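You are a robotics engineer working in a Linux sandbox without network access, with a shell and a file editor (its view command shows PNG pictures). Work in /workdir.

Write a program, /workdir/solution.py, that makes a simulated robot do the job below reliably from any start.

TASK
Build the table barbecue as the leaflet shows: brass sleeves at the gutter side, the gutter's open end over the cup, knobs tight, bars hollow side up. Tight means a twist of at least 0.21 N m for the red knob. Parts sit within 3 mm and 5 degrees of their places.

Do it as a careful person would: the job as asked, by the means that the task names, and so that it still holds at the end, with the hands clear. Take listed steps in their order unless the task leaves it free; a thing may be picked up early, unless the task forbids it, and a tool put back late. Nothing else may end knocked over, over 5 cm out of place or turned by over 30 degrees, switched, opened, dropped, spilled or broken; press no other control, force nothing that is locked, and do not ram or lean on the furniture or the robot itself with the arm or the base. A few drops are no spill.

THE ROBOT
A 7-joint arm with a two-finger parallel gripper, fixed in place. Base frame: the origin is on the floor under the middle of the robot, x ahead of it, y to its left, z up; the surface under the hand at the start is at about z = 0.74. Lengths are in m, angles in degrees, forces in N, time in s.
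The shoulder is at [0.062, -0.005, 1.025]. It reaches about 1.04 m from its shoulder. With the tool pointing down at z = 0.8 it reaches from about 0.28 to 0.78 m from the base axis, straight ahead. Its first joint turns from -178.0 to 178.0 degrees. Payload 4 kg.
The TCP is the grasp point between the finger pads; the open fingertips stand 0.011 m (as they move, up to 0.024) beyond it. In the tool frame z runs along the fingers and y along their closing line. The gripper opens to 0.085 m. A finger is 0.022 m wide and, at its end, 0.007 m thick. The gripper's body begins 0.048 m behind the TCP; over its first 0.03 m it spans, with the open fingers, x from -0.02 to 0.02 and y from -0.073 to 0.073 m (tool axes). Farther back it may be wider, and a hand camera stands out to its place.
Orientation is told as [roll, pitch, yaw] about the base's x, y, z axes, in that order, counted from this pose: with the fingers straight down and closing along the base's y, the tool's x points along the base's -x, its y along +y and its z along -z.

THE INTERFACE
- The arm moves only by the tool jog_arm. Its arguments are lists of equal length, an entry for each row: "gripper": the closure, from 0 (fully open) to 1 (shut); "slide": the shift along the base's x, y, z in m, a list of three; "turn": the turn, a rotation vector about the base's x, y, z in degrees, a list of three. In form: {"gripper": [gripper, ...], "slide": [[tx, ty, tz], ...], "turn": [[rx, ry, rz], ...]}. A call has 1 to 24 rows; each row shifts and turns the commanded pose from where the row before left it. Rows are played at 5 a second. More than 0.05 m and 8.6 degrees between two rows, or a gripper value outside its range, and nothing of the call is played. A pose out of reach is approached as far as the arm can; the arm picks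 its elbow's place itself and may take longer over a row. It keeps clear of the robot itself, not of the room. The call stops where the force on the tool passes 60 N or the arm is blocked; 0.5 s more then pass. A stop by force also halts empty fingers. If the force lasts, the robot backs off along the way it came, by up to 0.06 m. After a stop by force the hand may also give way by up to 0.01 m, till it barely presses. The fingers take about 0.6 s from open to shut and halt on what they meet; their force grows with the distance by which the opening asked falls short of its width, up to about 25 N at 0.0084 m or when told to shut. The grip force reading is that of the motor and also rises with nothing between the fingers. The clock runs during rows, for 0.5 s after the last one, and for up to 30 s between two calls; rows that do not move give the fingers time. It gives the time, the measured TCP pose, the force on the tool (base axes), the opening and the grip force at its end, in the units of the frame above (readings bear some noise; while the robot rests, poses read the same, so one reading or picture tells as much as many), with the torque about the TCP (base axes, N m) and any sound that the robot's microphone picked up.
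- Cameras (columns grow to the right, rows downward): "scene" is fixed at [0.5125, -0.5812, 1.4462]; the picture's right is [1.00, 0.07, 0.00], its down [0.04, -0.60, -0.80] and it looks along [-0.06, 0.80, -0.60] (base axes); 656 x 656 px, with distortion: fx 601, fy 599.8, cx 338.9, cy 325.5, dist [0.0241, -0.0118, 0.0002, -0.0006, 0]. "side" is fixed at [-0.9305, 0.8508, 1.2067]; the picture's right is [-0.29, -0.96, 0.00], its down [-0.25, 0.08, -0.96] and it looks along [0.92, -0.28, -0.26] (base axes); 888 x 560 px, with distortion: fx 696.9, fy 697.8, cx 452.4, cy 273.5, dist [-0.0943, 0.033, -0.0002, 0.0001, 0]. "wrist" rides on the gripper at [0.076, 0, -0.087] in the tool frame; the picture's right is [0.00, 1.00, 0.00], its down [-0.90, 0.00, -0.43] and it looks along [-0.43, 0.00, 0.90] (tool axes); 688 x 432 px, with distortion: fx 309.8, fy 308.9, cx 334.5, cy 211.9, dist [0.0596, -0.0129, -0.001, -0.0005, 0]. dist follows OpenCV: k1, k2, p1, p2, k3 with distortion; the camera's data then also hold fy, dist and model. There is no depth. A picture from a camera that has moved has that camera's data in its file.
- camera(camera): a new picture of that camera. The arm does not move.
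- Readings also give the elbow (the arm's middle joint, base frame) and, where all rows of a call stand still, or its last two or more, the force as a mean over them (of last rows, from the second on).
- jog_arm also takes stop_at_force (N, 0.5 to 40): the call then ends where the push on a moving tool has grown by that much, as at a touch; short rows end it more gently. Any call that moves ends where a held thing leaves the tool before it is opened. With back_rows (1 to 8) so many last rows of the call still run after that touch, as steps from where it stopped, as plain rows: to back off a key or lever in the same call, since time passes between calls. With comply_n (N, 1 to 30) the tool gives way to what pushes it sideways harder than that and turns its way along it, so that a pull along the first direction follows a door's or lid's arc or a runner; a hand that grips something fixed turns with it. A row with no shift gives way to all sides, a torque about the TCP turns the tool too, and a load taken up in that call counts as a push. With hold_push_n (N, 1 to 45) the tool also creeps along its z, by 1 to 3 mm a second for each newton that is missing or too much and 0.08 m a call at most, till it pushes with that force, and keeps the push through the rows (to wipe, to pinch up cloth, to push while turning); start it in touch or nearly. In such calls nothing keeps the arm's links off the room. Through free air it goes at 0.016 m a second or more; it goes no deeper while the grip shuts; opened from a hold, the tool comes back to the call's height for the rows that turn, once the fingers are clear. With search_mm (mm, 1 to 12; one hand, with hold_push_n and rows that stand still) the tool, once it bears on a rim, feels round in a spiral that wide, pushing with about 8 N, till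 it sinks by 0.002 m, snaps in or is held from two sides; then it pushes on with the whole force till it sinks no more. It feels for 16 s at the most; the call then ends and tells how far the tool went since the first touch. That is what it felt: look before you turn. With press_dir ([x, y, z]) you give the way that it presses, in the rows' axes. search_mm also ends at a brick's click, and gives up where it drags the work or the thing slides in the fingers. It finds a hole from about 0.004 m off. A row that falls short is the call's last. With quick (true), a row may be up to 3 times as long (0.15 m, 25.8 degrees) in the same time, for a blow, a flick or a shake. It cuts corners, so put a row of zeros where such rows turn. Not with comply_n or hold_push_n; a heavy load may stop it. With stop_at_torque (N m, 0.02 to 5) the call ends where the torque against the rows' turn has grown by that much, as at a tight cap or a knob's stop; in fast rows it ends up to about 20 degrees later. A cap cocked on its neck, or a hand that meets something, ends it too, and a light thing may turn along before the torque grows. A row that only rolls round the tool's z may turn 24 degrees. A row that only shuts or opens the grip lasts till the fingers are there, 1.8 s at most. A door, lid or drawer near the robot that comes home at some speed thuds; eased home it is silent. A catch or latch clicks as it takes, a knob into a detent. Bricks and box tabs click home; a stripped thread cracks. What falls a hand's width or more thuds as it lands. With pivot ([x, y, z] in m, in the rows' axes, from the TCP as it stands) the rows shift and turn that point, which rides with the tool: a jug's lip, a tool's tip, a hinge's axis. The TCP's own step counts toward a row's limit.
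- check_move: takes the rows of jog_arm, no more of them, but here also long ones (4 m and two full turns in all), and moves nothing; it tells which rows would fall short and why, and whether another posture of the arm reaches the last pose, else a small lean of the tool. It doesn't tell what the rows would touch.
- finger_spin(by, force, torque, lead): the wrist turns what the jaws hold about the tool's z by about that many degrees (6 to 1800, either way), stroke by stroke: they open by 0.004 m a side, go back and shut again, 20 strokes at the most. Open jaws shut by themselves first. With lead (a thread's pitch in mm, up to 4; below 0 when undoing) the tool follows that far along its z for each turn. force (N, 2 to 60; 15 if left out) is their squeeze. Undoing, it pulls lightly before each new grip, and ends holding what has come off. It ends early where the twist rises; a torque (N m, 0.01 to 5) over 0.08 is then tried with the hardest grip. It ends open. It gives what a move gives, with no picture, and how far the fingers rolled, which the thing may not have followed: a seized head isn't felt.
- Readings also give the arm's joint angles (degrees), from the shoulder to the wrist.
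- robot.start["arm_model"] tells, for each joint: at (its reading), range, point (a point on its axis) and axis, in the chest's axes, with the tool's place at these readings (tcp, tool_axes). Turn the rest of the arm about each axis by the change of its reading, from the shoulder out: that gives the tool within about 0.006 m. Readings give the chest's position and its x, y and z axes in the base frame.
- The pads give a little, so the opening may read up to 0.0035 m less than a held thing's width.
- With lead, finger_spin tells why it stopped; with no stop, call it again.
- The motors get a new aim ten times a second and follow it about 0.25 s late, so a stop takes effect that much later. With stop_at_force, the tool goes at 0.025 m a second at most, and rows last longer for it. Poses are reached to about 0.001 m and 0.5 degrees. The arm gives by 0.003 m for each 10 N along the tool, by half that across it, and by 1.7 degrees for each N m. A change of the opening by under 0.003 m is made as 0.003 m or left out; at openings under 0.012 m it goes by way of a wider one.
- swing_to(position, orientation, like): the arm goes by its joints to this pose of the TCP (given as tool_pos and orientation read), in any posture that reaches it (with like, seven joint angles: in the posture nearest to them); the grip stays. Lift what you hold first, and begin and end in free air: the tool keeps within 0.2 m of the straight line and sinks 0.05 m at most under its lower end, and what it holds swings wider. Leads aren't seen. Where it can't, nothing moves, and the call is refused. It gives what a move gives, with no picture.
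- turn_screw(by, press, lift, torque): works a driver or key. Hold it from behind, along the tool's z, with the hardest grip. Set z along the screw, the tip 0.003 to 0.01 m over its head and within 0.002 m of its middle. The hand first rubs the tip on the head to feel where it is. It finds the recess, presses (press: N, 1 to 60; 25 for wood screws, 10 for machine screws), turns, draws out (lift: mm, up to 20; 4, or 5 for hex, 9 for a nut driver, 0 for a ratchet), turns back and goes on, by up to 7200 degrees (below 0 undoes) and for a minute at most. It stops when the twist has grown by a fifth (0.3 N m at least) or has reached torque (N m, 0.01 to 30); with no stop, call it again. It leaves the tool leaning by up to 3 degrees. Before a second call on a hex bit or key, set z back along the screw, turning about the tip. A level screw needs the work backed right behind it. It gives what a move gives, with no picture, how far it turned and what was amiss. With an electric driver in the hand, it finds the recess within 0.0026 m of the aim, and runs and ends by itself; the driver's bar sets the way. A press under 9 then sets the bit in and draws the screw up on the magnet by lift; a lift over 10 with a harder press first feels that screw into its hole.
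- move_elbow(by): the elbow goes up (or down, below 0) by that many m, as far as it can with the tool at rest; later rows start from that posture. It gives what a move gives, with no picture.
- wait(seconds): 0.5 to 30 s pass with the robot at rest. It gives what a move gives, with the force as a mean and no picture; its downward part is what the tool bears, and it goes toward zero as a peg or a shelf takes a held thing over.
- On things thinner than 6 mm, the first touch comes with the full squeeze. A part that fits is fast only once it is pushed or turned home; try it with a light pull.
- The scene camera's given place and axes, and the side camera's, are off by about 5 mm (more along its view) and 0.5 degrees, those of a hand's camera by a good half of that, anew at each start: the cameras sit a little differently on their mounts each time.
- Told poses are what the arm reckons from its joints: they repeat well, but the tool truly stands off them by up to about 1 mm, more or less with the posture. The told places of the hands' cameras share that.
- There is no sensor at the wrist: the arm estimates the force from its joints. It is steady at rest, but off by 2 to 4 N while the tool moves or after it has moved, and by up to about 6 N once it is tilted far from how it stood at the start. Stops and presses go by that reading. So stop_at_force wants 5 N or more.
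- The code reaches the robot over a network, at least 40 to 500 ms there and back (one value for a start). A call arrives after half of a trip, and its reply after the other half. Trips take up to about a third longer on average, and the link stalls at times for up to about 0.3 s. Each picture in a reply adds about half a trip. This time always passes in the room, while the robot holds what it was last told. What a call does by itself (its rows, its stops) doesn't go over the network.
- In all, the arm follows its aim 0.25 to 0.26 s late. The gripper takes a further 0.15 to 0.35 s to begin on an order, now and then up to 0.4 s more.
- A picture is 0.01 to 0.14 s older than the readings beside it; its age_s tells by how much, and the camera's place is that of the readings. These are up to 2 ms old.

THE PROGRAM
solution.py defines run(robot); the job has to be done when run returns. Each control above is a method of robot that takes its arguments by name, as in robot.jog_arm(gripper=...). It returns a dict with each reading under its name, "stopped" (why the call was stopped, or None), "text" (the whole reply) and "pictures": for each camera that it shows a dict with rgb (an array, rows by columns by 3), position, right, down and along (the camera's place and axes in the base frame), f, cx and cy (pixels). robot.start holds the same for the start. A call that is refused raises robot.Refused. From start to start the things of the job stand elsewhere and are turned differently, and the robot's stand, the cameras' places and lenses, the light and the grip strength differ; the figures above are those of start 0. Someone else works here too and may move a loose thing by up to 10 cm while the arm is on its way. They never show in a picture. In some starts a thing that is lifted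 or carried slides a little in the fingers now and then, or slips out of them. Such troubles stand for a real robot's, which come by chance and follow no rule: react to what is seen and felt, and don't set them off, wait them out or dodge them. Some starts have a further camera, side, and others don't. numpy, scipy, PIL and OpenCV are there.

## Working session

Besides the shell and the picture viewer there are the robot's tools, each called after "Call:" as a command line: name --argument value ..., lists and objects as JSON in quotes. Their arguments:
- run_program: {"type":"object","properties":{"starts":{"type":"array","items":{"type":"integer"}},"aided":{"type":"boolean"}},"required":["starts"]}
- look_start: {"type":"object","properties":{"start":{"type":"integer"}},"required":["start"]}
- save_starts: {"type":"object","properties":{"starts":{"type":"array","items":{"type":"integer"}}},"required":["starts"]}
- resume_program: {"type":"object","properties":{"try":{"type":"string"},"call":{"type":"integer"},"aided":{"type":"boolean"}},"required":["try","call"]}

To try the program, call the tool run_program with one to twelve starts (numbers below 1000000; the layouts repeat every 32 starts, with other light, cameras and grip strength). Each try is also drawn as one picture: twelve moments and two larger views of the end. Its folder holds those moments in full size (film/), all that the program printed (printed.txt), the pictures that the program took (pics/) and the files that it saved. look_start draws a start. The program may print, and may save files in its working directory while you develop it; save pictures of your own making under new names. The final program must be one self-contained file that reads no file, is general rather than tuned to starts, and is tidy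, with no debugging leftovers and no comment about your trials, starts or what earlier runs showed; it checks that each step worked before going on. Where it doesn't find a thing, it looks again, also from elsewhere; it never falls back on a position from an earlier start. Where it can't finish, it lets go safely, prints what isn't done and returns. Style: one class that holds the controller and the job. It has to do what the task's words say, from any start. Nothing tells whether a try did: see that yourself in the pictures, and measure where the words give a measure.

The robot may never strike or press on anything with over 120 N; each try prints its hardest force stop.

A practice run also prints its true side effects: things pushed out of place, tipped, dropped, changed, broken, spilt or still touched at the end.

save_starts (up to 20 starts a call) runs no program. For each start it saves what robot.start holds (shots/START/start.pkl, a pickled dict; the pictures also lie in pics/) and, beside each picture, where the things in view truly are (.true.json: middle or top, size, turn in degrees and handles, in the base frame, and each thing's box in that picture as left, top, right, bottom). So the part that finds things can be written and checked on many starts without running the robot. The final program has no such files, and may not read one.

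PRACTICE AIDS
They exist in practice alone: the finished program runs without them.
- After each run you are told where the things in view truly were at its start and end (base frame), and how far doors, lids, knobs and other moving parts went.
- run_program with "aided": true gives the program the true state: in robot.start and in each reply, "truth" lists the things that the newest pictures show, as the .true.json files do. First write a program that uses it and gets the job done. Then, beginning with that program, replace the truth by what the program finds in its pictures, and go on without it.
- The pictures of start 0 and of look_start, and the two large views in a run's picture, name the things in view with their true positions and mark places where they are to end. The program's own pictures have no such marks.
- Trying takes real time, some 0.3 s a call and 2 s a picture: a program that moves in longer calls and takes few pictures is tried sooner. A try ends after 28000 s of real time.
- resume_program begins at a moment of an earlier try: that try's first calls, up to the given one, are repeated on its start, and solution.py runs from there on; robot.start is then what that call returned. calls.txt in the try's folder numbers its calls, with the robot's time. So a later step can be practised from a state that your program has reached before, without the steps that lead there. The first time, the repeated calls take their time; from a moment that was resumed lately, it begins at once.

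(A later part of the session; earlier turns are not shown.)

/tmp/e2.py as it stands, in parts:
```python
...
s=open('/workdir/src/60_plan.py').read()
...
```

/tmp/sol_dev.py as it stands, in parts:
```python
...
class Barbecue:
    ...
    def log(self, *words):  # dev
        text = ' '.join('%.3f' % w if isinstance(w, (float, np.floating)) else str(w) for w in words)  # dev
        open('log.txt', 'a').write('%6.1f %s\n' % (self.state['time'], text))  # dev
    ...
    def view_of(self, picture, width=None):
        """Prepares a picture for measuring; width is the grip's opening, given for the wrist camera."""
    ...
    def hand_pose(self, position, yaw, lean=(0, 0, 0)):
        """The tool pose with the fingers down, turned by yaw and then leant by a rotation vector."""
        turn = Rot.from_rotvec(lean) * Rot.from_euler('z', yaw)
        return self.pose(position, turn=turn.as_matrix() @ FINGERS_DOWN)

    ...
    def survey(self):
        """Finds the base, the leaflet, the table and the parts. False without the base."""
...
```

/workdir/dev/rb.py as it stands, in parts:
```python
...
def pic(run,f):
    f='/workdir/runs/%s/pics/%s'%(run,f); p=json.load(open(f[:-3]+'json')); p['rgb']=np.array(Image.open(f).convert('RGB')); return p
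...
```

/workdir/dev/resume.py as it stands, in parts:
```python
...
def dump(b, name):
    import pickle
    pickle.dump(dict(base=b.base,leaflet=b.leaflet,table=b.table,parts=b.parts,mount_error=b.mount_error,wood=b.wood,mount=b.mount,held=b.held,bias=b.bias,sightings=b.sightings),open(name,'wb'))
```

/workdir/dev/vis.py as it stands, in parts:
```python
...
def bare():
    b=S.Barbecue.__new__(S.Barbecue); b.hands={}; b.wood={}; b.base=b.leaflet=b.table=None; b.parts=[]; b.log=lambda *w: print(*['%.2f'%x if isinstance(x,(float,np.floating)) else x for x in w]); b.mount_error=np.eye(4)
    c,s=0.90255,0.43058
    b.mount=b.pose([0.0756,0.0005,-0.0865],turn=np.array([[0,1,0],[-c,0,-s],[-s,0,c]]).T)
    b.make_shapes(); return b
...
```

View /tmp/a.png

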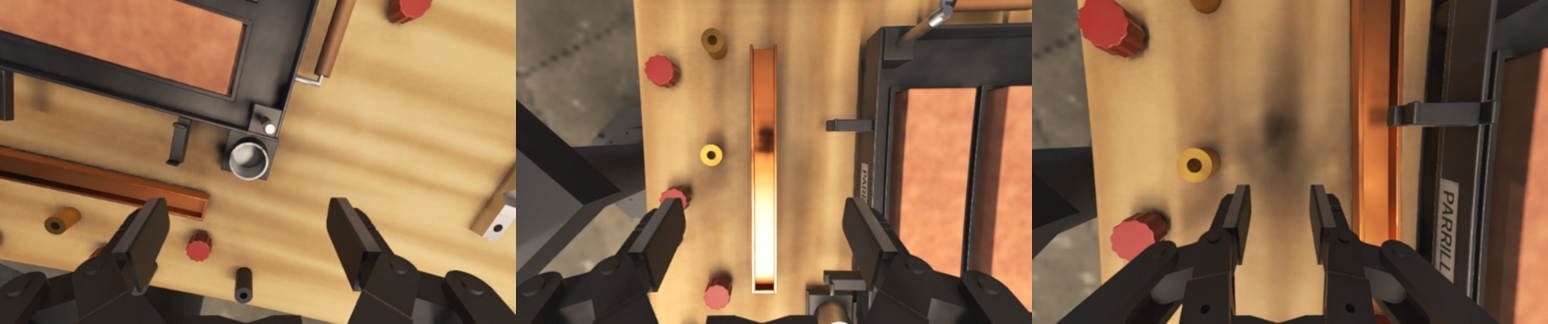

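```bash
cd /workdir && cat src/50_survey.py
```

```text
    # ------------------------------------------------------------------ survey

    def guess_base(self, views, xs, ys):
        """The best fit of the base within xs and ys (m, robot's frame), or None."""
        fits = [self.fit(self.shapes['base'], guess.pose @ self.pose(yaw=flip), views,
                         [0.02, 0.02, 0.003, 0.004, 0.004, 0.05], reaches=(10, 7, 5, 4, 3, 2))
                for guess in self.candidates('base', views, self.pose(TABLE * UP), xs, ys, 3) for flip in (0, math.pi)]
        best = max(fits, key=lambda fit: fit.share * min(fit.seen, 400), default=None)
        self.log('guess', [round(f.share, 2) for f in fits])  # dev
        return self.grounded(best.pose) if best and best.share > 0.26 else None

    def measure_base(self, rough):
        """Looks at the base from five sides, which also tells how the wrist camera sits. Returns the views, or None."""
        turns = [130, 60, 0, -60, -130][::1 if self.wrist_turn(self.aim) > 0 else -1]
        views = [self.look_at(rough[:3, 3] + 0.03 * UP, 0.2, turn * DEG) for turn in turns]
        area = rough[:2, 3:] + (-0.12, 0.12)
        guesses = [guess for any_tint in (False, True)[:1 + any(part.place for part in self.parts)]
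                   for guess in self.candidates('base', views, self.pose(TABLE * UP), *area, 1, any_tint=any_tint)]
        results, known = [], self.mount_error
        for T in [guess.pose @ self.pose(yaw=flip) for guess in guesses for flip in (0, math.pi)]:
            self.mount_error = np.eye(4)
            fit = self.fit(self.shapes['base'], T, views, [0.01, 0.01, 0, 0, 0, 0.03],
                           [Obj(kind=part.kind, pose=T @ part.place.local) for part in self.parts if part.place],
                           (10, 8, 6, 5, 4, 3, 2, 2, 1.5), mount=True)
            front = fit.hits[fit.local[:, 1] < -0.1]
            results.append((front.mean(), fit, self.mount_error))
            self.log('base', fit.share, front.mean(), self.show(fit.pose, np.eye(4)), self.show(self.mount_error, np.eye(4)))  # dev
        _, fit, self.mount_error = max(results, key=lambda result: result[0], default=(0, None, known))
        if fit is None or fit.share < 0.5:
            self.mount_error = known
            return None
        self.note_base(fit.pose)
        return views

    def note_base(self, T):
        """Takes a new pose of the base; the parts in place go along."""
        self.base = Obj(kind='base', pose=self.grounded(T))
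        for part in self.parts:
            if part.place:
                part.pose = self.base.pose @ part.place.local

    def follow_base(self, views):
        """Checks in pictures of it that the base has not shifted, and follows it if it has."""
        fit = self.fit(self.shapes['base'], self.base.pose, views, [0.004, 0.004, 0, 0, 0, 0.01], self.parts,
                       (10, 8, 6, 4, 3, 2))
        self.log('NOTE follow', fit.share, self.show(fit.pose))  # dev
        if fit.share < 0.35:
            if not self.measure_base(self.base.pose):
                self.find_base(self.look('scene'))
        elif not self.near(fit.pose, self.base.pose, 1.5 * MM, 0.3):
            self.note_base(fit.pose)

    def find_base(self, scene):
        """Finds the base, by the scene camera or else by a sweep of the wrist camera. Returns the views of it."""
        area = (-0.2, 1.0), (-0.9, 0.9)
        rough = self.guess_base([scene], *area)
        views = rough is not None and self.measure_base(rough)
        if not views:
            sweep = [self.look_at([*(self.shoulder[:2] + 0.55 * np.array([math.cos(a), math.sin(a)])), TABLE], 0.3)
                     for a in np.arange(-60, 91, 30) * DEG]
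            rough = self.guess_base(sweep, *area)
            views = rough is not None and self.measure_base(rough)
        return views

    def table_views(self, turn=0.0):
        """Wrist pictures that cover the table."""
        spots = [(-0.46, -0.08), (-0.28, -0.15), (0, -0.22), (0.28, -0.15), (0.47, -0.08), (0.32, 0.08)]
        spots = self.apply((self.table or self.base).pose, np.c_[spots, np.zeros(len(spots))])
        if np.linalg.norm(spots[0] - self.aim[:3, 3]) > np.linalg.norm(spots[-1] - self.aim[:3, 3]):
            spots = spots[::-1]
        return [self.look_at(spot, 0.26, turn) for spot in spots]

    def survey(self):
        """Finds the base, the leaflet, the table and the parts. False without the base."""
        self.set_opening(FULL_OPENING)
        self.straighten()
        views = self.find_base(self.view_of(self.robot.start['pictures']['scene']))
        if not views:
            return False
        views += self.table_views()
        self.measure_table(views)
        self.find_leaflet(self.look('scene'), views)
        if not self.rescan(views, self.table.bounds):
            self.look_again(turns=(-70, 0))
        for part in self.parts:  # dev
            self.log(part.kind, self.show(part.pose))  # dev
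        return True

    def rests_on_table(self, part):
        rest = self.resting(part.kind, self.tilt_of(part.kind, part.pose))
        return abs(part.pose[2, 3] - TABLE - rest[2, 3]) < 0.002 and part.pose[2, :3] @ rest[2, :3] > math.cos(3 * DEG)

    def touches_table(self, part):
        """Whether a part rests on the table or, if it is round, leans with its foot on it."""
        lowest = self.apply(part.pose, self.shapes[part.kind].skin)[:, 2].min()
        return self.rests_on_table(part) or KINDS[part.kind].round and lowest < TABLE + 0.003

    def rescan(self, views, bounds):
        """Checks the parts within bounds (table's frame), and looks for lost ones. True if none is missing."""
        def stays(part):
            at = self.apply(np.linalg.inv(self.table.pose), part.pose[:3, 3])[:2]
            if not self.rests_on_table(part) or (at < bounds[0]).any() or (at > bounds[1]).any():
                return True
            fit = self.fit_resting(part.kind, part.pose, self.steepest(views, part.pose, 3), self.things(but=part))
            part.pose = fit.pose
            return fit.share > CLEAR_FIT and fit.seen > 40

        self.parts = [part for part in self.parts if stays(part)]
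        self.find_parts(views, *(bounds + [[-0.01], [0.01]]).T)
        self.log('rescan', {kind: self.missing(kind) for kind in list(KINDS)[1:] if self.missing(kind)})  # dev
        return not any(self.missing(kind) for kind in list(KINDS)[1:])

    def look_again(self, turns=(0, -70)):
        """Goes over the whole table, from one side after another while a part is missing."""
        self.closure = 0.0
        views = []
        for turn in turns:
            views += self.table_views(turn * DEG)
            if self.rescan(views, self.table.bounds):
                return

    def heights(self, points, things):
        """The height of what lies under points, leaving the posts out."""
        heights = np.full(len(points), TABLE)
        for thing in things:
            for solid in self.shapes[thing.kind].solids:
                if thing is not self.base or solid.rod is None:
                    planes = solid.planes @ np.linalg.inv(thing.pose)
                    slopes = np.where(np.abs(planes[:, 2]) < 1e-6, 1e-6, planes[:, 2])
                    z = -(points[:, :2] @ planes[:, :2].T + planes[:, 3]) / slopes
                    top, bottom = z[:, slopes > 0].min(1), z[:, slopes < 0].max(1)
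                    heights = np.where(top > bottom, np.maximum(heights, top), heights)
        return heights

    def dropped(self, kind, T, roll, things):
        """The pose in which a part would come to rest if let down from T, rolled about its length by roll (degrees)."""
        level, rolled = self.pose(T[:3, 3], self.yaw_of(T)), self.resting(kind, roll)
        points = self.apply(rolled, self.shapes[kind].skin[::3]) * ((0.6, 0.6, 1) if KINDS[kind].round else 1)
        lifts = self.heights(self.apply(level, points), things) - points[:, 2]
        slopes = np.zeros(1) if KINDS[kind].round else np.linspace(-0.5, 0.5, 101)
        middles = (lifts - slopes[:, None] * points[:, 0]).max(1)
        best = np.argmin(middles + 1e-4 * np.abs(slopes))
        level[2, 3] = middles[best]
        return level @ self.nudge([0, 0, 0, 0, -math.atan(slopes[best]), 0]) @ rolled

    def evidence(self, kind, T, view, others):
        """The edge samples that a view should show of a thing at pose T, and how much each speaks for it."""
        shape = self.shapes[kind]
        edges = self.match_edges(self.visible_edges(view, shape, T, others), 1.5)
        return self.apply(T, edges.local), (edges.weight * (np.abs(edges.offset) < 1) - 0.35) * shape.step / 0.003

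    def fit_askew(self, kind, groups, views, tipping, proof):
        """The pose that best explains the views, fitted from groups of starting poses; or None.

        A pose gains by the part's edges that show, and loses by those of known things that show but should be hidden.
        """
        things, small = self.things(), KINDS[kind].round
        known = [[np.concatenate(values) for values in
                  zip(*[self.evidence(thing.kind, thing.pose, view, [other for other in things if other is not thing])
                        for thing in things])] for view in views]

        def gain(fit):
            return sum(self.evidence(kind, fit.pose, view, things)[1].sum()
                       - scores[self.covered(view, points, [Obj(kind=kind, pose=fit.pose)])].sum()
                       for view, (points, scores) in zip(views, known))

        def rated(starts):
            for T in starts:
                fit = self.fit_part(kind, T, views, free, things, (5, 3, 2, 1.5), 0.05)
                fit.merit = gain(fit) - proof + (0 if small else 5 * self.ends_match(kind, fit.pose, views, things))
                self.log('   askew', fit.merit, fit.share, fit.seen, self.show(fit.pose))  # dev
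                if fit.seen > 80 and not any(part.kind == kind and self.overlap(kind, fit.pose, part)
                                             for part in self.parts):
                    yield fit

        free, fits, waist = [0.006, 0.006, 0.004, *tipping, 0.05 * (not small)], [], WAISTS[kind] * MM * UP
        for starts in groups:
            rough = sorted((self.fit(self.shapes[kind], T, views, free, things, (9, 5)) for T in starts), key=gain)
            fits = sorted([*fits, *rated(fit.pose for fit in rough[-4:])], key=lambda fit: -fit.merit)
            if fits and not small and fits[0].share < 0.75 and fits[0].merit > -proof:
                rolls = [self.pose(waist) @ self.nudge([0, 0, 0, roll, 0, 0]) @ self.pose(-waist)
                         for roll in np.array([-24, -12, 12, 24]) * DEG]
                fits = sorted([*fits, *rated(fits[0].pose @ rolls)], key=lambda fit: -fit.merit)
            if fits and fits[0].merit > 2 * LONG_PROOF and fits[0].share > 0.5:
                break
        return next((fit.pose for fit in fits if fit.merit > 0 and fit.share > 0.5), None)

    def spots_near(self, kind, last, views, heights=(0, 0.02, 0.04, 0.06), **options):
        """Level poses near where a part last was, at which the colours suit it at heights over the table."""
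        return [guess.pose for z in heights
                for guess in self.candidates(kind, views, self.pose([*last[:2, 3], TABLE + z]), (-0.16, 0.16),
                                             (-0.16, 0.16), 4, **options)]

    def find_leaning(self, kind, last, views):
        """The pose of a round part that leans, lies or hangs on something near where it last was; or None."""
        things, turns = self.things(), [self.pose(yaw=yaw * DEG) for yaw in range(0, 360, 45)]
        spots = [*{tuple(np.round(T[:2, 3] / 0.01)): (T, things) for T in self.spots_near(kind, last, views)}.values()]
        spots += [(T, []) for T in self.spots_near(kind, last, views, (0,), things=things, any_tint=True)]
        groups = [[self.dropped(kind, T @ turn, tilt, under) for T, under in spots
                   for turn in (turns if tilt % 180 else turns[:1])] for tilt in range(0, 181, 45)]
        groups.append([self.shifted(last, -z * UP) @ turn @ self.nudge([0, 0, 0, 0, 0.35, 0])
                       for z in (0.015, 0.025) for turn in turns])
        T = self.fit_askew(kind, groups, views, (0.25, 0.25), LEANING_PROOF)
        if T is None or self.clearance(self.shapes[kind], T, [self.leaflet], table=False) < -0.004:
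            return None
        sunk = max(-self.clearance(self.shapes[kind], T, []), 0.0)
        return self.shifted(T, sunk * UP) @ self.pose(yaw=math.atan2(-T[2, 1], -T[2, 0]))

    def find_askew(self, kind, last, place, views):
        """The pose of a part that has come to rest near where it last was, or at its place; else None."""
        things, steps = self.things(), np.arange(-4, 5) * 0.01
        if KINDS[kind].round:
            spots = [last @ self.pose([x, y, 0]) for x in steps[1:-1] for y in steps[1:-1]]
        else:
            spots = [last @ self.pose([x, y, 0], yaw * DEG) for x in steps[2::4] for y in steps for yaw in (-7, 0, 7)]
        spots += self.spots_near(kind, last, views)
        groups = [[self.dropped(kind, T, roll, things) for T in spots] for roll in ROLLS.get(kind, (0,))]
        groups[0] += [self.shifted(place, z * UP) for z in (0, 0.005, 0.01) if self.near(last, place, 0.08, 180)]
        return self.fit_askew(kind, groups, views, (0.1, 0.05), 0 if KINDS[kind].round else LONG_PROOF)

    def search(self, part, last, step):
        """Finds a part again that was last known at a pose. Returns it if it lies askew or on the base."""
        self.parts = [other for other in self.parts if other is not part]
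        kind, spot = part.kind, np.array([*last[:2, 3], self.heights(last[None, :3, 3], self.things())[0]])
        views = self.views_of(spot)
        if np.linalg.norm(spot - self.base.pose[:3, 3]) < 0.2:
            self.follow_base(views)
        T, askew = self.find_askew(kind, last, self.base.pose @ step.local, views), False
        if T is not None:
            waist = self.apply(T, WAISTS[kind] * MM * UP)
            askew = waist[2] > TABLE + (WAISTS[kind] + 4) * MM
            if askew: self.log('NOTE found askew', self.show(T))  # dev
            if not askew:
                T = self.fit_resting(kind, self.grounded(self.pose(waist, self.yaw_of(T))), views, self.things()).pose
            part.pose = self.gutter_way(T, views, self.things()) if kind == 'gutter' and T[2, 2] > 0.5 else T
            self.parts.append(part)
        middle = self.apply(np.linalg.inv(self.table.pose), spot)[:2]
        if not self.rescan(views, np.clip([middle - 0.13, middle + 0.13], *self.table.bounds)):
            self.look_again()
        T = self.find_leaning(kind, last, views) if KINDS[kind].round and self.missing(kind) else None
        if T is not None:
            self.log('NOTE found leaning', self.show(T))  # dev
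            part.pose = T
            self.parts.append(part)
        return part if askew else None
```

```bash
cd /workdir/dev && cat > q27.py <<'E'
from rb import *
import resource,faulthandler; faulthandler.enable()
run='052_start217'
b=bare(); b.shoulder=np.array([0.062,-0.005,1.025]); b.held=None; b.failed_grips=[]; b.state={'time':0}
t0=time.time()
b.log=lambda *a:print(round(time.time()-t0,1),resource.getrusage(0).ru_maxrss//1024,'MB',*a,flush=True)
files=sorted([f for f in os.listdir('/workdir/runs/%s/pics'%run) if f.endswith('png')],key=lambda f:int(f.split('_')[0]))
it=iter([f for f in files if not f.startswith('000')])
def look(camera='wrist'):
    f=next(it); assert camera in f,f
    return b.view_of(pic(run,f),0.085 if camera=='wrist' else None)
b.look=look; b.look_at=lambda *a:look(); b.aim=b.hand_pose([0.37,0.2,1],0); b.set_opening=lambda w:0; b.straighten=lambda:0
b.robot=S.Obj(start={'pictures':{'scene':pic(run,'000_scene.png')}})
print(b.survey()); b.log('done')
pickle.dump(dict(base=b.base,leaflet=b.leaflet,table=b.table,parts=b.parts,mount_error=b.mount_error,wood=b.wood,mount=b.mount),open('/tmp/%s.pkl'%run,'wb'))
E
cat q10.py | head -30; cat mk.py; (timeout 300 python q27.py > /tmp/q27.log 2>&1 &) ; cat ../src/60_plan.py
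```

```text
from q7 import *
def draw(b,V,poses,kind,c,R=45):
    rows=[]
    for T in poses:
        row=[]
        for v in V:
            u,w=b.project(v,b.apply(b.base.pose,[c]))[0].astype(int); k=4
            im=cv2.resize(np.clip(v.rgb[w-R:w+R,u-R:u+R],0,255).astype(np.uint8),None,fx=k,fy=k,interpolation=cv2.INTER_CUBIC)
            if T is not None:
                e=b.match_edges(b.visible_edges(v,b.shapes[kind],T,b.things()),1.5)
                for p,h in zip(e.uv,e.weight*(np.abs(e.offset)<1)): cv2.circle(im,tuple(((p-(u-R,w-R)+0.5)*k).astype(int).tolist()),1,(0,255,0) if h>0.5 else (0,0,255),-1)
            row.append(im)
        rows.append(np.hstack(row))
    Image.fromarray(np.vstack(rows)).save('/tmp/a.png')
if __name__=='__main__':
    b=load('/workdir/runs/045_start146/state12.pkl')
    V=views_of(b,'045_start146',(663,665,667))
    F=[]
    for x in np.arange(-.205,-.18,.005):
        for y in np.arange(-.015,.011,.005):
            F.append(b.fit_lying('knob',b.base.pose@b.pose([x,y,0])@b.resting('knob',180),V,b.things()))
    F.sort(key=lambda f:-f.share)
    for f in F[:4]: print(f.share,f.seen,b.show(f.pose),b.boss_shows('knob',f.pose,V))
    f=b.fit_resting('knob',b.base.pose@b.pose([-.194,-.006,0]),V,b.things()); print(f.share,b.show(f.pose))
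    draw(b,V,[None,F[0].pose,f.pose],'knob',[-.194,-.003,.014])
import sys; sys.path.insert(0,'/workdir/dev')
import build
open('/workdir/solution.py','w').write(build.source(98)+'\n'+open('/workdir/dev/resume.py').read()+open(sys.argv[1]).read())
    # ------------------------------------------------------------------ planning

    @staticmethod
    def grip_width(kind):
        return KINDS[kind].size[1] * MM

    def grip_pose(self, kind, pitch, cant=0.0):
        """The tool in a part's frame: the camera towards +x, the fingers pitched that way and canted about x."""
        width = self.grip_width(kind)
        height = max(KINDS[kind].tips * MM, (width / 2 + 0.0115) * abs(math.sin(cant)) + 1.5 * MM)
        height += 0.011 * math.sin(pitch)
        tips = self.pose([(self.shapes[kind].high[2] - height) / 2 * math.tan(pitch), 0, height],
                         turn=Rot.from_euler('x', cant).as_matrix())
        return tips @ self.hand_pose([0, 0, 0], math.pi, (0, -pitch, 0)) @ self.pose([0, 0, -self.tip_length(width)])

    def turnings(self, kind, T):
        """The poses at which a part looks as it does at T."""
        yaws = np.arange(0, 360, 15) if KINDS[kind].round else (0,) if kind == 'gutter' else (0, 180)
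        return [T @ self.pose(yaw=yaw * DEG) for yaw in yaws]

    def strain(self, T, rise):
        """How awkward a tool pose, and the one that lies rise (m) over it, are for the arm.

        It is inf out of reach, and where a grip has failed twice; it is high where the wrist nears the robot's mast.
        """
        stretches = [self.stretch(T), self.stretch(self.shifted(T, rise * UP))]
        turn, failures = abs(self.wrist_turn(T)), sum(self.near(T, failed, 0.015, 12) for failed in self.failed_grips)
        if min(stretches) < STRETCH[0] or max(stretches) > STRETCH[1] or turn > WRIST_TURN or failures > 1:
            return math.inf
        inward = -T[:2, 2] @ (T[:2, 3] - self.shoulder[:2]) / np.linalg.norm(T[:2, 3] - self.shoulder[:2])
        if inward > 0.12 + max(0, 0.55 - max(stretches)) * 2.5:
            return math.inf
        behind = abs(self.bearing(T[:3, 3] - HAND_LENGTH * T[:3, 2])) + 0.4 * math.acos(min(-T[2, 2], 1))
        return (max(0, behind - 112 * DEG) / (10 * DEG)
                + max(0, max(stretches) - 0.69) / 0.03 + max(0, 0.32 - min(stretches)) / 0.06
                + 0.2 * (turn / WRIST_TURN) ** 2 + max(0, turn - 120 * DEG)
                + 0.6 * max(0, 1 - self.wrist_bend(T) / 0.35) + 0.7 * failures)

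    def crowding(self, hand, T, things):
        """A cost for how near the hand at T comes to things; inf where it touches one, or the table.

        A hand that leans far may be under something, so its way up counts too.
        """
        if self.clearance(hand, T, []) < MM or self.clearance(hand, T, [self.leaflet], table=False) < 0.015:
            return math.inf
        room = self.clearance(hand, T, things, table=False)
        if room > 0 and T[2, 2] > -math.cos(27 * DEG):
            room = min(room, *(self.clearance(hand, self.shifted(T, z * UP), things) for z in (0.02, 0.04, 0.06)))
        return max(0, 1 - room / 0.008) ** 2 if room > 0 else math.inf

    def best_hold(self, poses, grip, rise, things, opening):
        """Of poses of a part, the one that the hand can best hold with a grip: (cost, pose)."""
        hand, best = self.hand_shape(opening), (math.inf, None)
        for cost, T in sorted(((self.strain(T @ grip, rise), T) for T in poses), key=lambda entry: entry[0]):
            if cost >= best[0]:
                break
            best = min(best, (cost + self.crowding(hand, T @ grip, things), T), key=lambda entry: entry[0])
        return best

    def stroke(self, foot, grip, things):
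        """The best clockwise stroke of the hand about an upright knob: its cost, first yaw and length (rad)."""
        hand, step = self.hand_shape(KNOB_ROOM), 10 * DEG
        yaws = self.bearing(foot) + np.arange(13, -14, -1) * step
        tools = [self.pose(foot, yaw) @ grip for yaw in yaws]
        free = [self.strain(T, 0.015) < 1.0 and self.crowding(hand, T, things) < math.inf for T in tools]
        options = [((18 - n) / 9 + abs(k + n / 2 - 13) / 50, yaws[k], n * step)
                   for n in range(5, 19) for k in range(len(yaws) - n) if all(free[k:k + n + 1])]
        return min(options, default=(math.inf, 0.0, 0.0))

    def place_pose(self, kind, place):
        """A place of the leaflet, in the base's frame."""
        turn = Rot.from_euler('yz', [-BAR_SLOPE, math.pi / 2]) if kind == 'bar' else Rot.identity()
        return self.pose(np.array(place) * MM, turn=turn.as_matrix())

    def rolled(self, kind, T, roll):
        """A pose, tipped about its front lower edge by roll (rad) so that its top comes towards the gutter's side."""
        turn = Rot.from_rotvec(roll * self.base.pose[:3, 0]).as_matrix() @ T[:3, :3]
        return self.pose(T[:3, 3] + self.grip_width(kind) / 2 * math.sin(roll) * UP, turn=turn)

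    def best_release(self, step, grip, things):
        """The best pose in which to bring a part to a step's place with a grip: (cost, pose, roll)."""
        place = self.base.pose @ step.local
        if step.kind == 'knob' and step.listed:
            cost, yaw, _ = self.stroke(place[:3, 3] + THREAD_LENGTH * UP, grip, things)
            return cost, self.pose(place[:3, 3], yaw), 0.0
        best = (math.inf, None, 0.0)
        for roll in np.arange(MOST_ROLL.get(step.kind, 0) * step.listed + 1) * DEG:
            if roll / (3 * DEG) < best[0]:
                poses = [self.rolled(step.kind, T, roll) for T in self.turnings(step.kind, place)]
                cost, goal = self.best_hold(poses, grip, step.entry + 0.008, things, self.grip_width(step.kind) + 0.006)
                best = min(best, (cost + roll / (3 * DEG), goal, roll), key=lambda entry: entry[0])
        return best

    def roofed(self, part):
        """Whether a part on the table lies under something, so that it cannot be lifted."""
        shape, lifted = self.shapes[part.kind], self.shifted(part.pose, 0.027 * UP)
        return self.touches_table(part) and self.clearance(shape, lifted, self.things(but=part)) < -0.002

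    def takes(self, part, any_grip=False):
        """The ways to take an upright part, the best first.

        With any_grip, which does for putting it down elsewhere, a long part may be gripped at a cant, off its middle
        or by its top.
        """
        kind, things, width, takes = part.kind, self.things(but=part), self.grip_width(part.kind), []
        if self.roofed(part):
            return []
        styles = [(0, 0, 0)]
        if any_grip and not KINDS[kind].round:
            styles = [(cant, 0, 0) for cant in (8, -8, 15, -15, 22, -22, 28, -28)]
            styles += itertools.product((0,), SHIFTS[:3 if kind == 'brick' else 5], (0, 6))
        for (cant, shift, higher), way in itertools.product(styles, (0, math.pi) if kind == 'gutter' else (0,)):
            for pitch in range(0, 21 if higher else 46, 5):
                grip = self.pose(np.array([shift, 0, higher]) * MM, way) @ self.grip_pose(kind, pitch * DEG, cant * DEG)
                cost, source = self.best_hold(self.turnings(kind, part.pose), grip, 0.03, things, width + 0.008)
                if cost < math.inf:
                    cost += abs(pitch - KINDS[kind].pitch) / 40 + abs(cant) / 8 + abs(shift) / 35 + higher / 5
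                    cost += self.wrist_bend(source @ grip) < 0.15
                    takes.append(Obj(cost=cost, part=part, grip=grip, span=width, width=width, deep=cant != 0,
                                     pitch=(pitch, cant, shift, higher),  # dev
                                     way_round=np.linalg.inv(part.pose) @ source, tipping=None))
        return sorted(takes, key=lambda take: take.cost)

    def plan(self, takes, step):
        """The best way to bring a part to a step's place with one of some takes, or None."""
        best = Obj(cost=math.inf)
        for take in takes:
            if take.cost < best.cost:
                placing, goal, roll = self.best_release(step, take.grip, self.things(but=take.part))
                if take.cost + placing < best.cost:
                    best = Obj(**vars(take), step=step, roll=roll, goal=np.linalg.inv(self.base.pose) @ goal)
                    best.cost += placing
        return best if best.cost < math.inf else None

    def free_spots(self, part):
        """Steps that would put a part on a free piece of the table within easy reach, the nearest first."""
        kind, things = part.kind, self.things(but=part)
        frame = np.linalg.inv(self.base.pose) @ self.table.pose
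        spots = [frame @ self.pose([x, y, 0], yaw * DEG)
                 for x in np.arange(-0.5, 0.51, 0.025) for y in np.arange(-0.3, 0.11, 0.025)
                 for yaw in ((0,) if KINDS[kind].round else range(0, 360 if kind == 'gutter' else 180, 30))]

        def effort(local):
            at, cramped = (self.base.pose @ local)[:3, 3], abs(local[0, 3]) < 0.23 and local[1, 3] > -0.19
            return (3 * abs(np.linalg.norm((at - self.shoulder)[:2]) - 0.52) + np.linalg.norm(at - part.pose[:3, 3])
                    + 0.3 * cramped)

        for local in sorted(spots, key=effort):
            T = self.base.pose @ local
            if (self.on_table(self.apply(T, self.shapes[kind].skin), 0.025).all()
                    and self.clearance(self.shapes[kind], T, things, table=False) > 0.019):
                yield Obj(kind=kind, local=local, entry=0.002, listed=False)

    @staticmethod
    def ready(part, T, planner):
        """Whether a planner would find a plan if a part lay at pose T."""
        lying, part.pose = part.pose, T
        plan = planner()
        part.pose = lying
        return plan is not None

    def plan_halfway(self, part, step):
        """A plan that puts a part down where it can be gripped better for a step, or None."""
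        takes = self.takes(part, any_grip=True)[:20]
        for spot in itertools.islice(self.free_spots(part), 30 * bool(takes)):
            plan = self.plan(takes, spot)
            if plan and self.ready(part, self.base.pose @ spot.local, lambda: self.plan(self.takes(part), step)):
                return plan
        return None

    def righting_grip(self, kind, tilts, side, lean, endwise, height):
        """The tool in a round part's frame, with the fingertips height (m) over its foot at two tilts, and its width.

        At the last tilt the hand is pitched by lean (degrees); side (1 or -1) tells which way round it is.
        A part on its side can also be taken endwise.
        """
        shape, rests = self.shapes[kind], [self.resting(kind, tilt) for tilt in tilts]
        if endwise:
            width, middle = (shape.high - shape.low)[2], self.apply(rests[0], (shape.high + shape.low) / 2)
            tips = np.linalg.inv(rests[0]) @ self.hand_pose(middle, -side * math.pi / 2, (side * lean * DEG, 0, 0))
        else:
            width, pitch = self.grip_width(kind), (tilts[-1] + side * lean) * DEG
            tips = self.hand_pose(WAISTS[kind] * MM * UP, math.pi * (side > 0), (0, -pitch, 0))
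        for rest in rests * 4:
            corner = rest @ tips
            tips = self.shifted(tips, (height + 0.011 * abs(corner[2, 0]) - corner[2, 3]) * rest[2, :3])
        return tips @ self.pose([0, 0, -self.tip_length(width)]), width

    def plan_righting(self, part, relay=True):
        """A plan that turns a toppled round part up by 90 degrees at most, or lays it ready for that; or None."""
        if self.roofed(part):
            return None
        kind, things, lying, askew = part.kind, self.things(but=part), part.pose, not self.rests_on_table(part)
        tilt = math.degrees(math.atan2(-lying[2, 0], lying[2, 2])) if askew else self.tilt_of(kind, lying)
        sources, up = self.turnings(kind, lying) if tilt == 180 else [lying], 90 * (tilt > 90)
        if 'sleeve' in kind:
            sources.append(self.end_for_end(kind, lying))
        ways = [(up, side, lean, False) for side in (1, -1) for lean in range(-35, 56, 10)
                if -35 <= lean - side * (tilt - up) <= 55]
        ways += [(90 if askew else tilt, side, lean, endwise) for side in (1, -1) for lean in (0, 20, 40, 55)
                 for endwise in {False, tilt == 90} if relay]
        plans = []
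        for (new, side, lean, endwise), height in itertools.product(ways, (3, 6, 9, 11) if askew else (3,)):
            grip, width = self.righting_grip(kind, (tilt, new), side, lean, endwise, height * MM)
            cost, source = self.best_hold(sources, grip, 0.03, things, width + 0.008)
            cost += max(abs(lean), abs(lean - side * (tilt - new))) / 200 + 0.2 * endwise + (height - 3) / 20
            if cost < (math.inf if relay else 0.75):
                plans.append(Obj(cost=cost + 0.9 * (new == tilt), part=part, grip=grip, span=width, width=width,
                                 pitch=lean,  # dev
                                 deep=False, roll=0.0, tilt=new, way_round=np.linalg.inv(lying) @ source, tipping=None))
        for plan in sorted(plans, key=lambda plan: plan.cost):
            for _, plan.step in zip(range(25), self.free_spots(part)):
                at = (self.base.pose @ plan.step.local)[:3, 3]
                yaws = self.bearing(at) + np.array([-105, -90, 90, 105] if plan.tilt % 180 else range(0, 360, 15)) * DEG
                goals = [self.pose(at, yaw) @ self.resting(kind, plan.tilt) for yaw in yaws]
                cost, goal = self.best_hold(goals, plan.grip, 0.03, things, plan.width + 0.006)
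                if cost < 0.8 and (plan.tilt != tilt
                                   or self.ready(part, goal, lambda: self.plan_righting(part, relay=False))):
                    plan.goal = plan.step.local = np.linalg.inv(self.base.pose) @ goal
                    return plan
        return None

    def plan_rolling(self, part):
        """A plan that sets a toppled long part on its edge, so far towards upright that it falls that way; or None.

        The hand cannot cant far enough for a bar that is upside down; that one first tips in the level fingers.
        """
        kind, things, tilt = part.kind, self.things(but=part), self.tilt_of(part.kind, part.pose)
        if (kind, tilt) not in SIDE_GRIPS:
            return None
        (span, width, height), tipping = np.array(SIDE_GRIPS[kind, tilt][:3]) * MM, (kind, tilt) == ('bar', 180)
        gripped, on_edge = (self.resting(kind, angle) for angle in SIDE_GRIPS[kind, tilt][3:])
        tipped = self.pose(BAR_LIP) @ self.nudge([0, 0, 0, 45 * DEG * tipping, 0, 0]) @ self.pose(-BAR_LIP)
        sources = [self.footing(kind, T) @ gripped for T in (part.pose, part.pose @ self.pose(yaw=math.pi))]
        spots = [spot for spot in itertools.islice(self.free_spots(part), 60)
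                 if self.stretch(self.hand_pose((self.base.pose @ spot.local)[:3, 3], 0)) < STRETCH[1]]
        styles = itertools.product([0] if tipping else SHIFTS, np.arange(0, 46, 15) * DEG, (0, math.pi))
        for shift, pitch, way in sorted(styles, key=lambda style: abs(style[0]) / 50 + style[1] / (20 * DEG)):
            z = max(height + 0.008 * math.sin(pitch), 0.0012 + 0.011 * math.sin(pitch))
            tips = self.hand_pose([shift * MM, 0, z], math.pi, (0, -pitch, 0))
            grip = np.linalg.inv(gripped) @ self.pose(yaw=way) @ tips @ self.pose([0, 0, -self.tip_length(width)])
            cost, source = self.best_hold(sources, grip, 0.03, things, span + 0.008)
            if cost == math.inf:
                continue
            last = tipped @ grip
            lowest = min(self.apply(on_edge @ last, self.hand_shape(width + 0.006).skin)[:, 2].min(),
                         self.apply(on_edge, self.shapes[kind].skin)[:, 2].min() + 0.002)
            goals = [(T @ self.shifted(on_edge, (0.0012 - lowest) * UP), spot)
                     for spot in spots for T in self.turnings(kind, self.base.pose @ spot.local)]
            for goal, spot in sorted(goals, key=lambda entry: abs(self.stretch(entry[0] @ last) - 0.55)):
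                level = self.shifted(goal @ self.nudge([0, 0, 0, -43 * DEG, 0, 0]), 0.055 * UP)
                if (all(self.best_hold([T], last, 0.03, things, width + 0.006)[0] < 0.8
                        for T in [goal] + [level] * tipping)
                        and self.crowding(self.hand_shape(width + 0.024), self.drawn_out(goal @ last), things) < 0.5):
                    spot.local = np.linalg.inv(self.base.pose) @ goal
                    return Obj(part=part, step=spot, goal=spot.local, grip=grip, span=span, width=width, roll=0.0,
                               pitch=round(pitch / DEG), cost=0.0,  # dev
                               deep=height < 0.002, way_round=np.linalg.inv(part.pose) @ source,
                               tipping=tipping and Obj(tool=level @ last, grip=last))
        return None

    def drawn_out(self, T):
        """Where the canted hand ends that has let a part go on its edge at tool pose T."""
        return self.shifted(T, 0.012 * abs(T[2, 1]) * UP - 0.025 * T[:3, 2] * (1, 1, 0))

    def plan_push(self, part, frame, line, end):
        """A plan that leads one pad of the open hand along a line (m, in a level frame), pushing towards y; or None.

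        The hand is canted, so that the other finger stays high. The part is to come to rest at the pose end.
        """
        hand, things, plans = self.hand_shape(FULL_OPENING), self.things(but=part), []
        for cant, side, pitch in itertools.product((25, 40), (1, -1), (0, 20, -20, 40, -40)):
            tip = (self.pose(turn=Rot.from_euler('x', cant * DEG).as_matrix())
                   @ self.hand_pose([0, 0, 0], math.pi * (side < 0), (0, pitch * DEG, 0))
                   @ self.pose([0, side * FULL_OPENING / 2, -self.tip_length(FULL_OPENING)]))
            lowest = 0.002 - self.apply(tip, hand.skin)[:, 2].min()
            tools = [frame @ self.pose([x, y, max(z, lowest)]) @ tip for x, y, z in line]
            cost = max(self.strain(T, 0.03) for T in tools) + (cant + abs(pitch)) / 50
            cost += 200 * max(lowest - line[0][2], 0)
            if cost < math.inf and self.clearance(hand, tools[0], [part], table=False) > MM:
                cost += max(self.crowding(hand, T, things) for T in tools)
                plans.append(Obj(cost=cost, part=part, grip=None, width=FULL_OPENING, end=end,
                                 tools=np.linalg.inv(part.pose) @ tools))
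        return min((plan for plan in plans if plan.cost < 4), key=lambda plan: plan.cost, default=None)

    def plan_drag(self, part, frame, way, end):
        """Like plan_push, for a small part with no room behind it: the shut fingertips drag it by its top."""
        hand, things, plans = self.hand_shape(0.0), self.things(but=part), []
        top = self.apply(part.pose, self.shapes[part.kind].skin)[:, 2].max() - TABLE
        for yaw, ahead, aside in itertools.product(range(0, 360, 90), (0, 15, 30), (0, 20, -20)):
            tip = self.hand_pose([0, 0, 0], yaw * DEG, (-ahead * DEG, aside * DEG, 0))
            skin = self.apply(tip, hand.skin)
            tip[:3, 3] = -skin[skin[:, 2] < skin[:, 2].min() + MM].mean(0)
            tools = [frame @ self.pose([0, y, top]) @ tip for y in np.linspace(-0.002, way, 4)]
            cost = 1 + max(self.strain(T, 0.03) for T in tools) + (ahead + abs(aside)) / 30
            if cost + self.crowding(hand, tools[0], things) < math.inf:
                cost += max(self.crowding(hand, T, things) for T in tools)
                plans.append(Obj(cost=cost, part=part, grip=None, width=0.0, end=end,
                                 tools=np.linalg.inv(part.pose) @ tools))
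        return min((plan for plan in plans if plan.cost < 5), key=lambda plan: plan.cost, default=None)

    def plan_shove(self, part, step):
        """A plan that shoves a hemmed-in part along the table to where the hand can deal with it, or None."""
        kind, shape, things = part.kind, self.shapes[part.kind], self.things(but=part)
        any_way = KINDS[kind].round and self.tilt_of(kind, part.pose) % 180 == 0
        room, plans = min(self.clearance(shape, part.pose, things, table=False), 0.002) - 0.002, []
        for yaw in range(90, 450, 30 if any_way else 180):
            frame = self.grounded(self.footing(kind, part.pose)) @ self.pose(yaw=yaw * DEG)
            back = self.apply(np.linalg.inv(frame) @ part.pose, shape.skin)[:, 1].min()
            for way in np.arange(1, 18) * 0.01:
                end = self.shifted(part.pose, way * frame[:3, 1])
                if (self.clearance(shape, end, things, table=False) < room
                        or not self.on_table(self.apply(end, shape.skin)).all() or not self.on_table(end[:3, 3], 0.04)):
                    break
                if round(way / 0.01) % 4 == 1 and way > 0.02:
                    marks = *np.linspace(-0.006, way, 2 + round(way / 0.02)), way - 0.004
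                    line = [(0, back + y, 0.006 if KINDS[kind].round else 0.009) for y in marks]
                    plans += filter(None, [self.plan_push(part, frame, line, end)
                                           or kind in DRAGGED and self.plan_drag(part, frame, way, end)])
        plans.sort(key=lambda plan: plan.cost + 5 * np.linalg.norm((plan.end - part.pose)[:3, 3]))
        return first(plan for plan in plans[:12] if self.ready(part, plan.end, lambda: self.plan_for([part], step)))

    def plan_for(self, parts, step):
        """The plan that brings one of some parts nearer to a step.

        Fallen parts come first, and one grip beats two. Long parts go from the inside out, so none passes over another.
        """
        def cost(plan):
            way = (np.linalg.inv(self.base.pose) @ plan.part.pose - step.local)[:3, 3]
            return plan.cost + np.linalg.norm(way * (3 if KINDS[step.kind].round else (25, 3, 3)))

        righting = self.plan_righting if KINDS[step.kind].round else self.plan_rolling
        plan = first(righting(part) for part in parts if self.tilt_of(part.kind, part.pose))
        upright = [part for part in parts if not self.tilt_of(part.kind, part.pose)]
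        for resting in (False, True):
            group = [part for part in upright if self.rests_on_table(part) == resting]
            plans = (self.plan(self.takes(part), step) for part in group)
            plan = plan or min(filter(None, plans), key=cost, default=None)
            plan = plan or first(self.plan_halfway(part, step) for part in group)
            plan = plan or first(righting(part) for part in group if not resting)
        return plan

    def choose(self, step):
        """The next plan for a step, or None."""
        loose = [part for part in self.parts if part.kind == step.kind and part.place is None]
        return (self.plan_for(loose, step)
                or first(self.plan_shove(part, step) for part in loose if self.touches_table(part)))
```

```bash
cd /workdir && cat src/90_job.py; sed -n 1,95p src/70_handle.py; sleep 20; cat /tmp/q27.log
```

```text
    # ------------------------------------------------------------------ the job

    def install(self, step):
        """Does one step of the leaflet. True if its part is in place."""
        self.failed_grips = []
        for tries in range(12):
            plan = self.choose(step)
            if plan is None:
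                self.log('NO PLAN', step.kind)  # dev
                if tries > 2:
                    break
                self.look_again()
                continue
            part = plan.part
            self.straighten()
            if plan.grip is None:
                self.log('NOTE push', step.kind, plan.cost, self.show(part.pose), self.show(plan.end))  # dev
                self.search(part, self.push(plan), step)
                self.tell(part.kind)  # dev
                continue
            self.log('STEP', step.kind, self.show(plan.goal, np.eye(4)), 'pitch', plan.pitch, 'roll', round(plan.roll / DEG), 'cost', plan.cost, 'from', self.show(part.pose))  # dev
            gripping = part.pose @ plan.way_round @ plan.grip
            taken = self.take(plan)
            if not taken:
                self.failed_grips.append(gripping)
            if taken and self.put(plan):
                if self.finish(plan, 0.85 if tries < 3 else 1.0):
                    return True
                continue
            self.log('FAILED', self.width / MM, self.state['stopped'], 'held at', self.held and self.show(self.tool @ self.held.grip))  # dev
            aside = taken and self.holding() and self.put_aside()
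            last = part.pose
            if self.held:
                last = (self.tool if self.held.lost_at is None else self.held.lost_at) @ self.held.grip
            self.let_go()
            self.tell(part.kind)  # dev
            place = self.base.pose @ step.local
            if aside:
                self.follow_base(self.views_of(place[:3, 3]))
            elif self.search(part, last, step) and self.near(part.pose, place, 0.004, 181) and step.kind != 'knob':
                if self.inspect(part, step.local) < 0.85:
                    part.pose, part.place = self.base.pose @ step.local, step
                    return True
        return False

    def finish(self, plan, allowed):
        """Lets go of a part that went in, tightens a knob, and checks the outcome. True if the step is done."""
        part, step = plan.part, plan.step
        if not step.listed:
            part.pose = self.base.pose @ step.local
            if self.rests_on_table(part):
                self.let_go()
            else:
                self.let_fall()
                self.search(part, self.grounded(part.pose), step)
            return False
        screwed = step.kind == 'knob'
        left = self.start_thread(plan) if screwed else 0.0
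        self.let_go(0.006 + 0.04 * math.sin(plan.roll))
        misfit = self.inspect(part, self.shifted(step.local, left * THREAD_LEAD * UP))
        if screwed and misfit < 1.5:
            step.slack = not self.tighten(part, step, left)
            self.log('  tight', not step.slack)  # dev
            self.let_go()
            misfit = self.inspect(part, step.local)
        if misfit < allowed:
            part.pose, part.place = self.base.pose @ step.local, step
        elif misfit > 2:
            self.search(part, part.pose, step)
        if misfit >= allowed: self.log('NOTE misfit', misfit); self.tell(part.kind)  # dev
        return misfit < allowed

    def final_check(self):
        """Looks the barbecue over, and counts a part as loose again that has left its place."""
        views = self.views_of(self.base.pose[:3, 3] + 0.06 * UP)
        self.follow_base(views)
        for part in [part for part in self.parts if part.place and part.kind in ('cup', 'gutter', 'bar')]:
            step = part.place
            if self.misfit(part, step.local, views) > 1:
                self.look_at((self.base.pose @ step.local)[:3, 3], 0.2)
                if self.inspect(part, step.local) > 1.2:
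                    part.place = None
                    self.search(part, part.pose, step)
                    continue
            part.pose = self.base.pose @ step.local

    def open_steps(self):
        return [step for step in self.steps if not any(part.place is step for part in self.parts)]

    def build(self):
        """Does the leaflet's steps in their order, as far as it gets."""
        if not self.survey():
            return
        for _ in range(2):
            for step in self.open_steps():
                done = self.install(step)
                self.after(step, done)  # dev
                if not done:
                    return
            self.final_check()
            if not self.open_steps():
                return

    def withdraw(self):
        """Puts down what it holds, and takes the hand clear."""
        if self.holding():
            self.put_aside()
        if self.held:
            self.let_go()
        self.closure = 0.0
        self.rise(max(TABLE + 0.28 - self.tool[2, 3], 0.0))

    def run(self):
        for stage in (self.build, self.withdraw):
            try:
                stage()
            except (self.robot.Refused, ValueError) as error:
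                print('The work was broken off:', error)
        if self.base is None:
            print('Not done: the base of the barbecue was not found.')
        for step in self.open_steps() if self.base else []:
            print('Not done: step %d, the %s is not in its place.' % (step.number, step.kind))
        for step in self.steps:
            if step.slack:
                print('Not done: step %d, the knob could not be proved tight.' % step.number)
    # ------------------------------------------------------------------ taking and placing

    def recheck(self, part, view, slack, slide=0.0, before=0.0):
        """Fits a part anew where it was last seen. Returns the share of its edges that show, or 0 if it is gone.

        The share must not fall far under the one it had before, save for a toppled knob, which shows few edges.
        """
        others, toppled = self.things(but=part), self.tilt_of(part.kind, part.pose)
        least = max(0.48 if KINDS[part.kind].round and not toppled and not self.held else 0.36, before - 0.22)
        fit = self.fit_lying(part.kind, part.pose, [view], others, slack, (8, 5, 3, 2, 1.5), slide)
        ends = self.ends_match(part.kind, fit.pose, [view], others) if slide and not KINDS[part.kind].round else 0.0
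        self.log('  recheck', fit.share, fit.seen, self.show(fit.pose, part.pose), ends)  # dev
        if fit.share < (0.25 if part.kind == 'knob' and toppled else least) or fit.seen < 40 or ends < -4:
            return 0.0
        part.pose = fit.pose
        return fit.share

    def holding(self):
        return self.held is not None and abs(self.width - self.held.width) < 0.005

    def take(self, plan):
        """Grips a part as planned and lifts it. True if it is in the hand."""
        part, width = plan.part, plan.width

        def tool_for(rise):
            return self.shifted(part.pose @ plan.way_round @ plan.grip, rise * UP)

        self.closure = 0.0
        share = self.travel(self.within_reach(tool_for(0.11))) and self.recheck(part, self.look(), 0.004, 0.012)
        if not share:
            return False
        self.set_opening(plan.span + 0.008)
        rise = (self.apply(part.pose, self.shapes[part.kind].skin)[:, 2].max() + 0.007
                - self.apply(tool_for(0), self.hand_shape(width).skin)[:, 2].min())
        if self.move(tool_for(rise), pace=0.025) or not self.recheck(part, self.look(), 0.002, before=share):
            return False
        self.settle(tool_for(rise), 0.6 * MM)
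        gap = self.lower(tool_for(0), 0.003 * plan.deep)
        self.log('  down', gap / MM, self.show(self.tool, tool_for(0)), self.state['force'])  # dev
        if gap > 0.003:
            return False
        self.set_opening(width - 0.012)
        self.log('  shut', self.width / MM, self.state['gripper_force'], self.state['force'])  # dev
        part.pose = part.pose @ plan.way_round
        grip = np.linalg.inv(plan.grip)
        self.held = Obj(part=part, grip=grip, width=width, pushed=False, lost_at=None)
        if not self.holding():
            return False
        if KINDS[part.kind].round:
            self.recheck(part, self.look(), 0.002)
        grip[::2, 3] = (np.linalg.inv(self.tool) @ part.pose)[::2, 3]
        if self.rests_on_table(part):
            stop = self.rise(0.02, pace=0.01)
        else:
            stop = self.rise(0.04, pace=0.012, stop_at_force=14)
        self.log('  lifted', stop, self.width / MM, self.state['force'], self.state['ft_torque'])  # dev
        if plan.tipping and self.holding() and self.travel(plan.tipping.tool):
            self.set_opening(width + 0.005)
            self.set_opening(width - 0.015)
            self.log('NOTE tipped', self.width / MM)  # dev
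            self.held.grip, self.held.width = np.linalg.inv(plan.tipping.grip), width - 0.002
        return not stop and self.holding()

    def push(self, plan):
        """Pushes or drags a part as planned. Returns the pose at which it should now be."""
        part, self.closure = plan.part, 0.0
        over = self.within_reach(self.shifted(part.pose @ plan.tools[0], 0.09 * UP))
        if not (self.travel(over) and self.recheck(part, self.look(), 0.004)):
            return part.pose
        tools = part.pose @ plan.tools
        near = self.shifted(tools[0], 0.03 * UP)
        self.set_opening(plan.width)
        pushed = not self.move(near, pace=0.025) and self.settle(near, 0.6 * MM) and self.lower(tools[0], 0.0) < 0.003
        if pushed:
            offset = (self.aim - self.tool)[:3, 3] * (1, 1, 0) + (self.aim - tools[0])[2, 3] * UP
            if not plan.width:
                self.bear()
            manner = dict(stop_at_force=12) if plan.width else BEARING
            self.move(*[self.shifted(T, offset) for T in tools[1:]], pace=0.004, **manner)
            self.aim = self.tool.copy()
            self.log('NOTE pushed', self.state['stopped'], self.show(self.tool, tools[-1]), self.state['force'])  # dev
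        self.rise(0.06, pace=0.015)
        return plan.end if pushed else part.pose

    def lower(self, goal, past):
        """Goes straight down till the tool is past (m) under a goal, or bears. Returns its height over the goal."""
        for _ in range(4):
            height = self.tool[2, 3]
            if height - goal[2, 3] < 0.5 * MM - past:
                break
            stop = self.move(self.shifted(self.aim, (goal[2, 3] - past - height) * UP), pace=0.003, stop_at_force=8)
            if not stop or self.tool[2, 3] > height - 0.7 * MM or self.tool[2, 3] < goal[2, 3] + MM:
                break
        return self.tool[2, 3] - goal[2, 3]

3.2 229 MB guess [np.float64(0.62), np.float64(0.67), np.float64(0.1), np.float64(0.09), np.float64(0.18), np.float64(0.17)]
5.7 249 MB base 0.6833459203250131 0.02492607331826863 [494.1 495.0 740.0 | -0.00 0.00 135.27] [-2.7 3.1 2.1 | -0.27 -0.15 -0.28]
7.3 249 MB base 0.7440084955508491 0.7419082644931231 [494.2 495.0 740.0 | 0.00 -0.00 -44.75] [-2.6 2.9 2.1 | -0.29 -0.16 -0.25]
10.2 383 MB leaflet 0.8223945609767064 [-61.0 178.5 -0.7 | -1.74 0.06 -4.58] 0.5997862785183841 507 [-61.2 162.8 -0.2 | -0.79 0.05 -5.28]
12.5 384 MB     brick 0.6588042974472046 0.6485700060114287 641 [324.6 -174.1 -0.0 | 0.00 -0.00 89.45]
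12.6 384 MB     brick 0.5872632265090942 0.6356926918869328 571 [248.0 -149.2 -0.0 | 0.00 -0.00 91.48]
12.6 384 MB     brick 0.17495691776275635 0.04282681812697017 596 [361.8 -159.6 -0.0 | -0.00 0.00 121.76]
12.7 384 MB     brick 0.17133553326129913 0.04449067606819781 620 [207.7 -134.1 -0.0 | 0.00 0.00 55.53]
12.7 384 MB     brick 0.15087100863456726 0.07832405869898727 498 [391.2 -113.1 -0.0 | 0.00 0.00 172.04]
12.8 384 MB     brick 0.13662545382976532 0.19274698228708037 453 [173.6 -81.0 0.0 | -0.00 0.00 1.49]
15.0 384 MB     fallen gutter ['0.76 0.00', '0.76 0.00', '0.49 0.00', '0.49 0.00']
15.0 384 MB     gutter 0.5264061689376831 0.758650234769708 1233 [19.7 -211.3 -0.0 | -0.00 -0.00 0.04]
15.1 384 MB     gutter 0.21619315445423126 0.1889441626087203 1149 [18.8 -230.0 -0.0 | -0.00 0.00 167.75]
15.2 384 MB     gutter 0.18954896926879883 0.16715994970120443 1447 [18.4 -190.2 0.0 | -0.00 -0.00 11.94]
15.3 384 MB     gutter 0.17067839205265045 0.19946537180978444 1240 [-157.7 -212.2 -0.0 | 0.00 -0.00 0.31]
15.4 384 MB     gutter 0.12246912717819214 0.07974560184497166 1336 [-155.5 -194.9 -0.0 | -0.00 -0.00 170.83]
16.9 384 MB     bar 0.8577267527580261 0.803528919934183 1354 [-514.5 -131.1 -0.0 | -0.00 -0.00 77.40]
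17.6 384 MB     fallen bar ['0.48 0.00', '0.76 0.00', '0.60 0.00', '0.33 0.00']
17.6 384 MB     bar 0.8360936045646667 0.757280512406517 1925 [-412.6 -166.4 -0.0 | -0.00 0.00 85.67]
17.7 384 MB     bar 0.7693995833396912 0.8798980638495785 1670 [-360.5 -136.0 0.0 | -0.00 0.00 89.17]
18.5 384 MB     fallen bar ['0.66 0.00', '0.66 0.00', '0.36 0.00', '0.38 0.00']
18.5 384 MB     bar 0.7662035822868347 0.6625809910922409 1999 [-315.7 -134.8 0.0 | -0.00 0.00 91.79]
```

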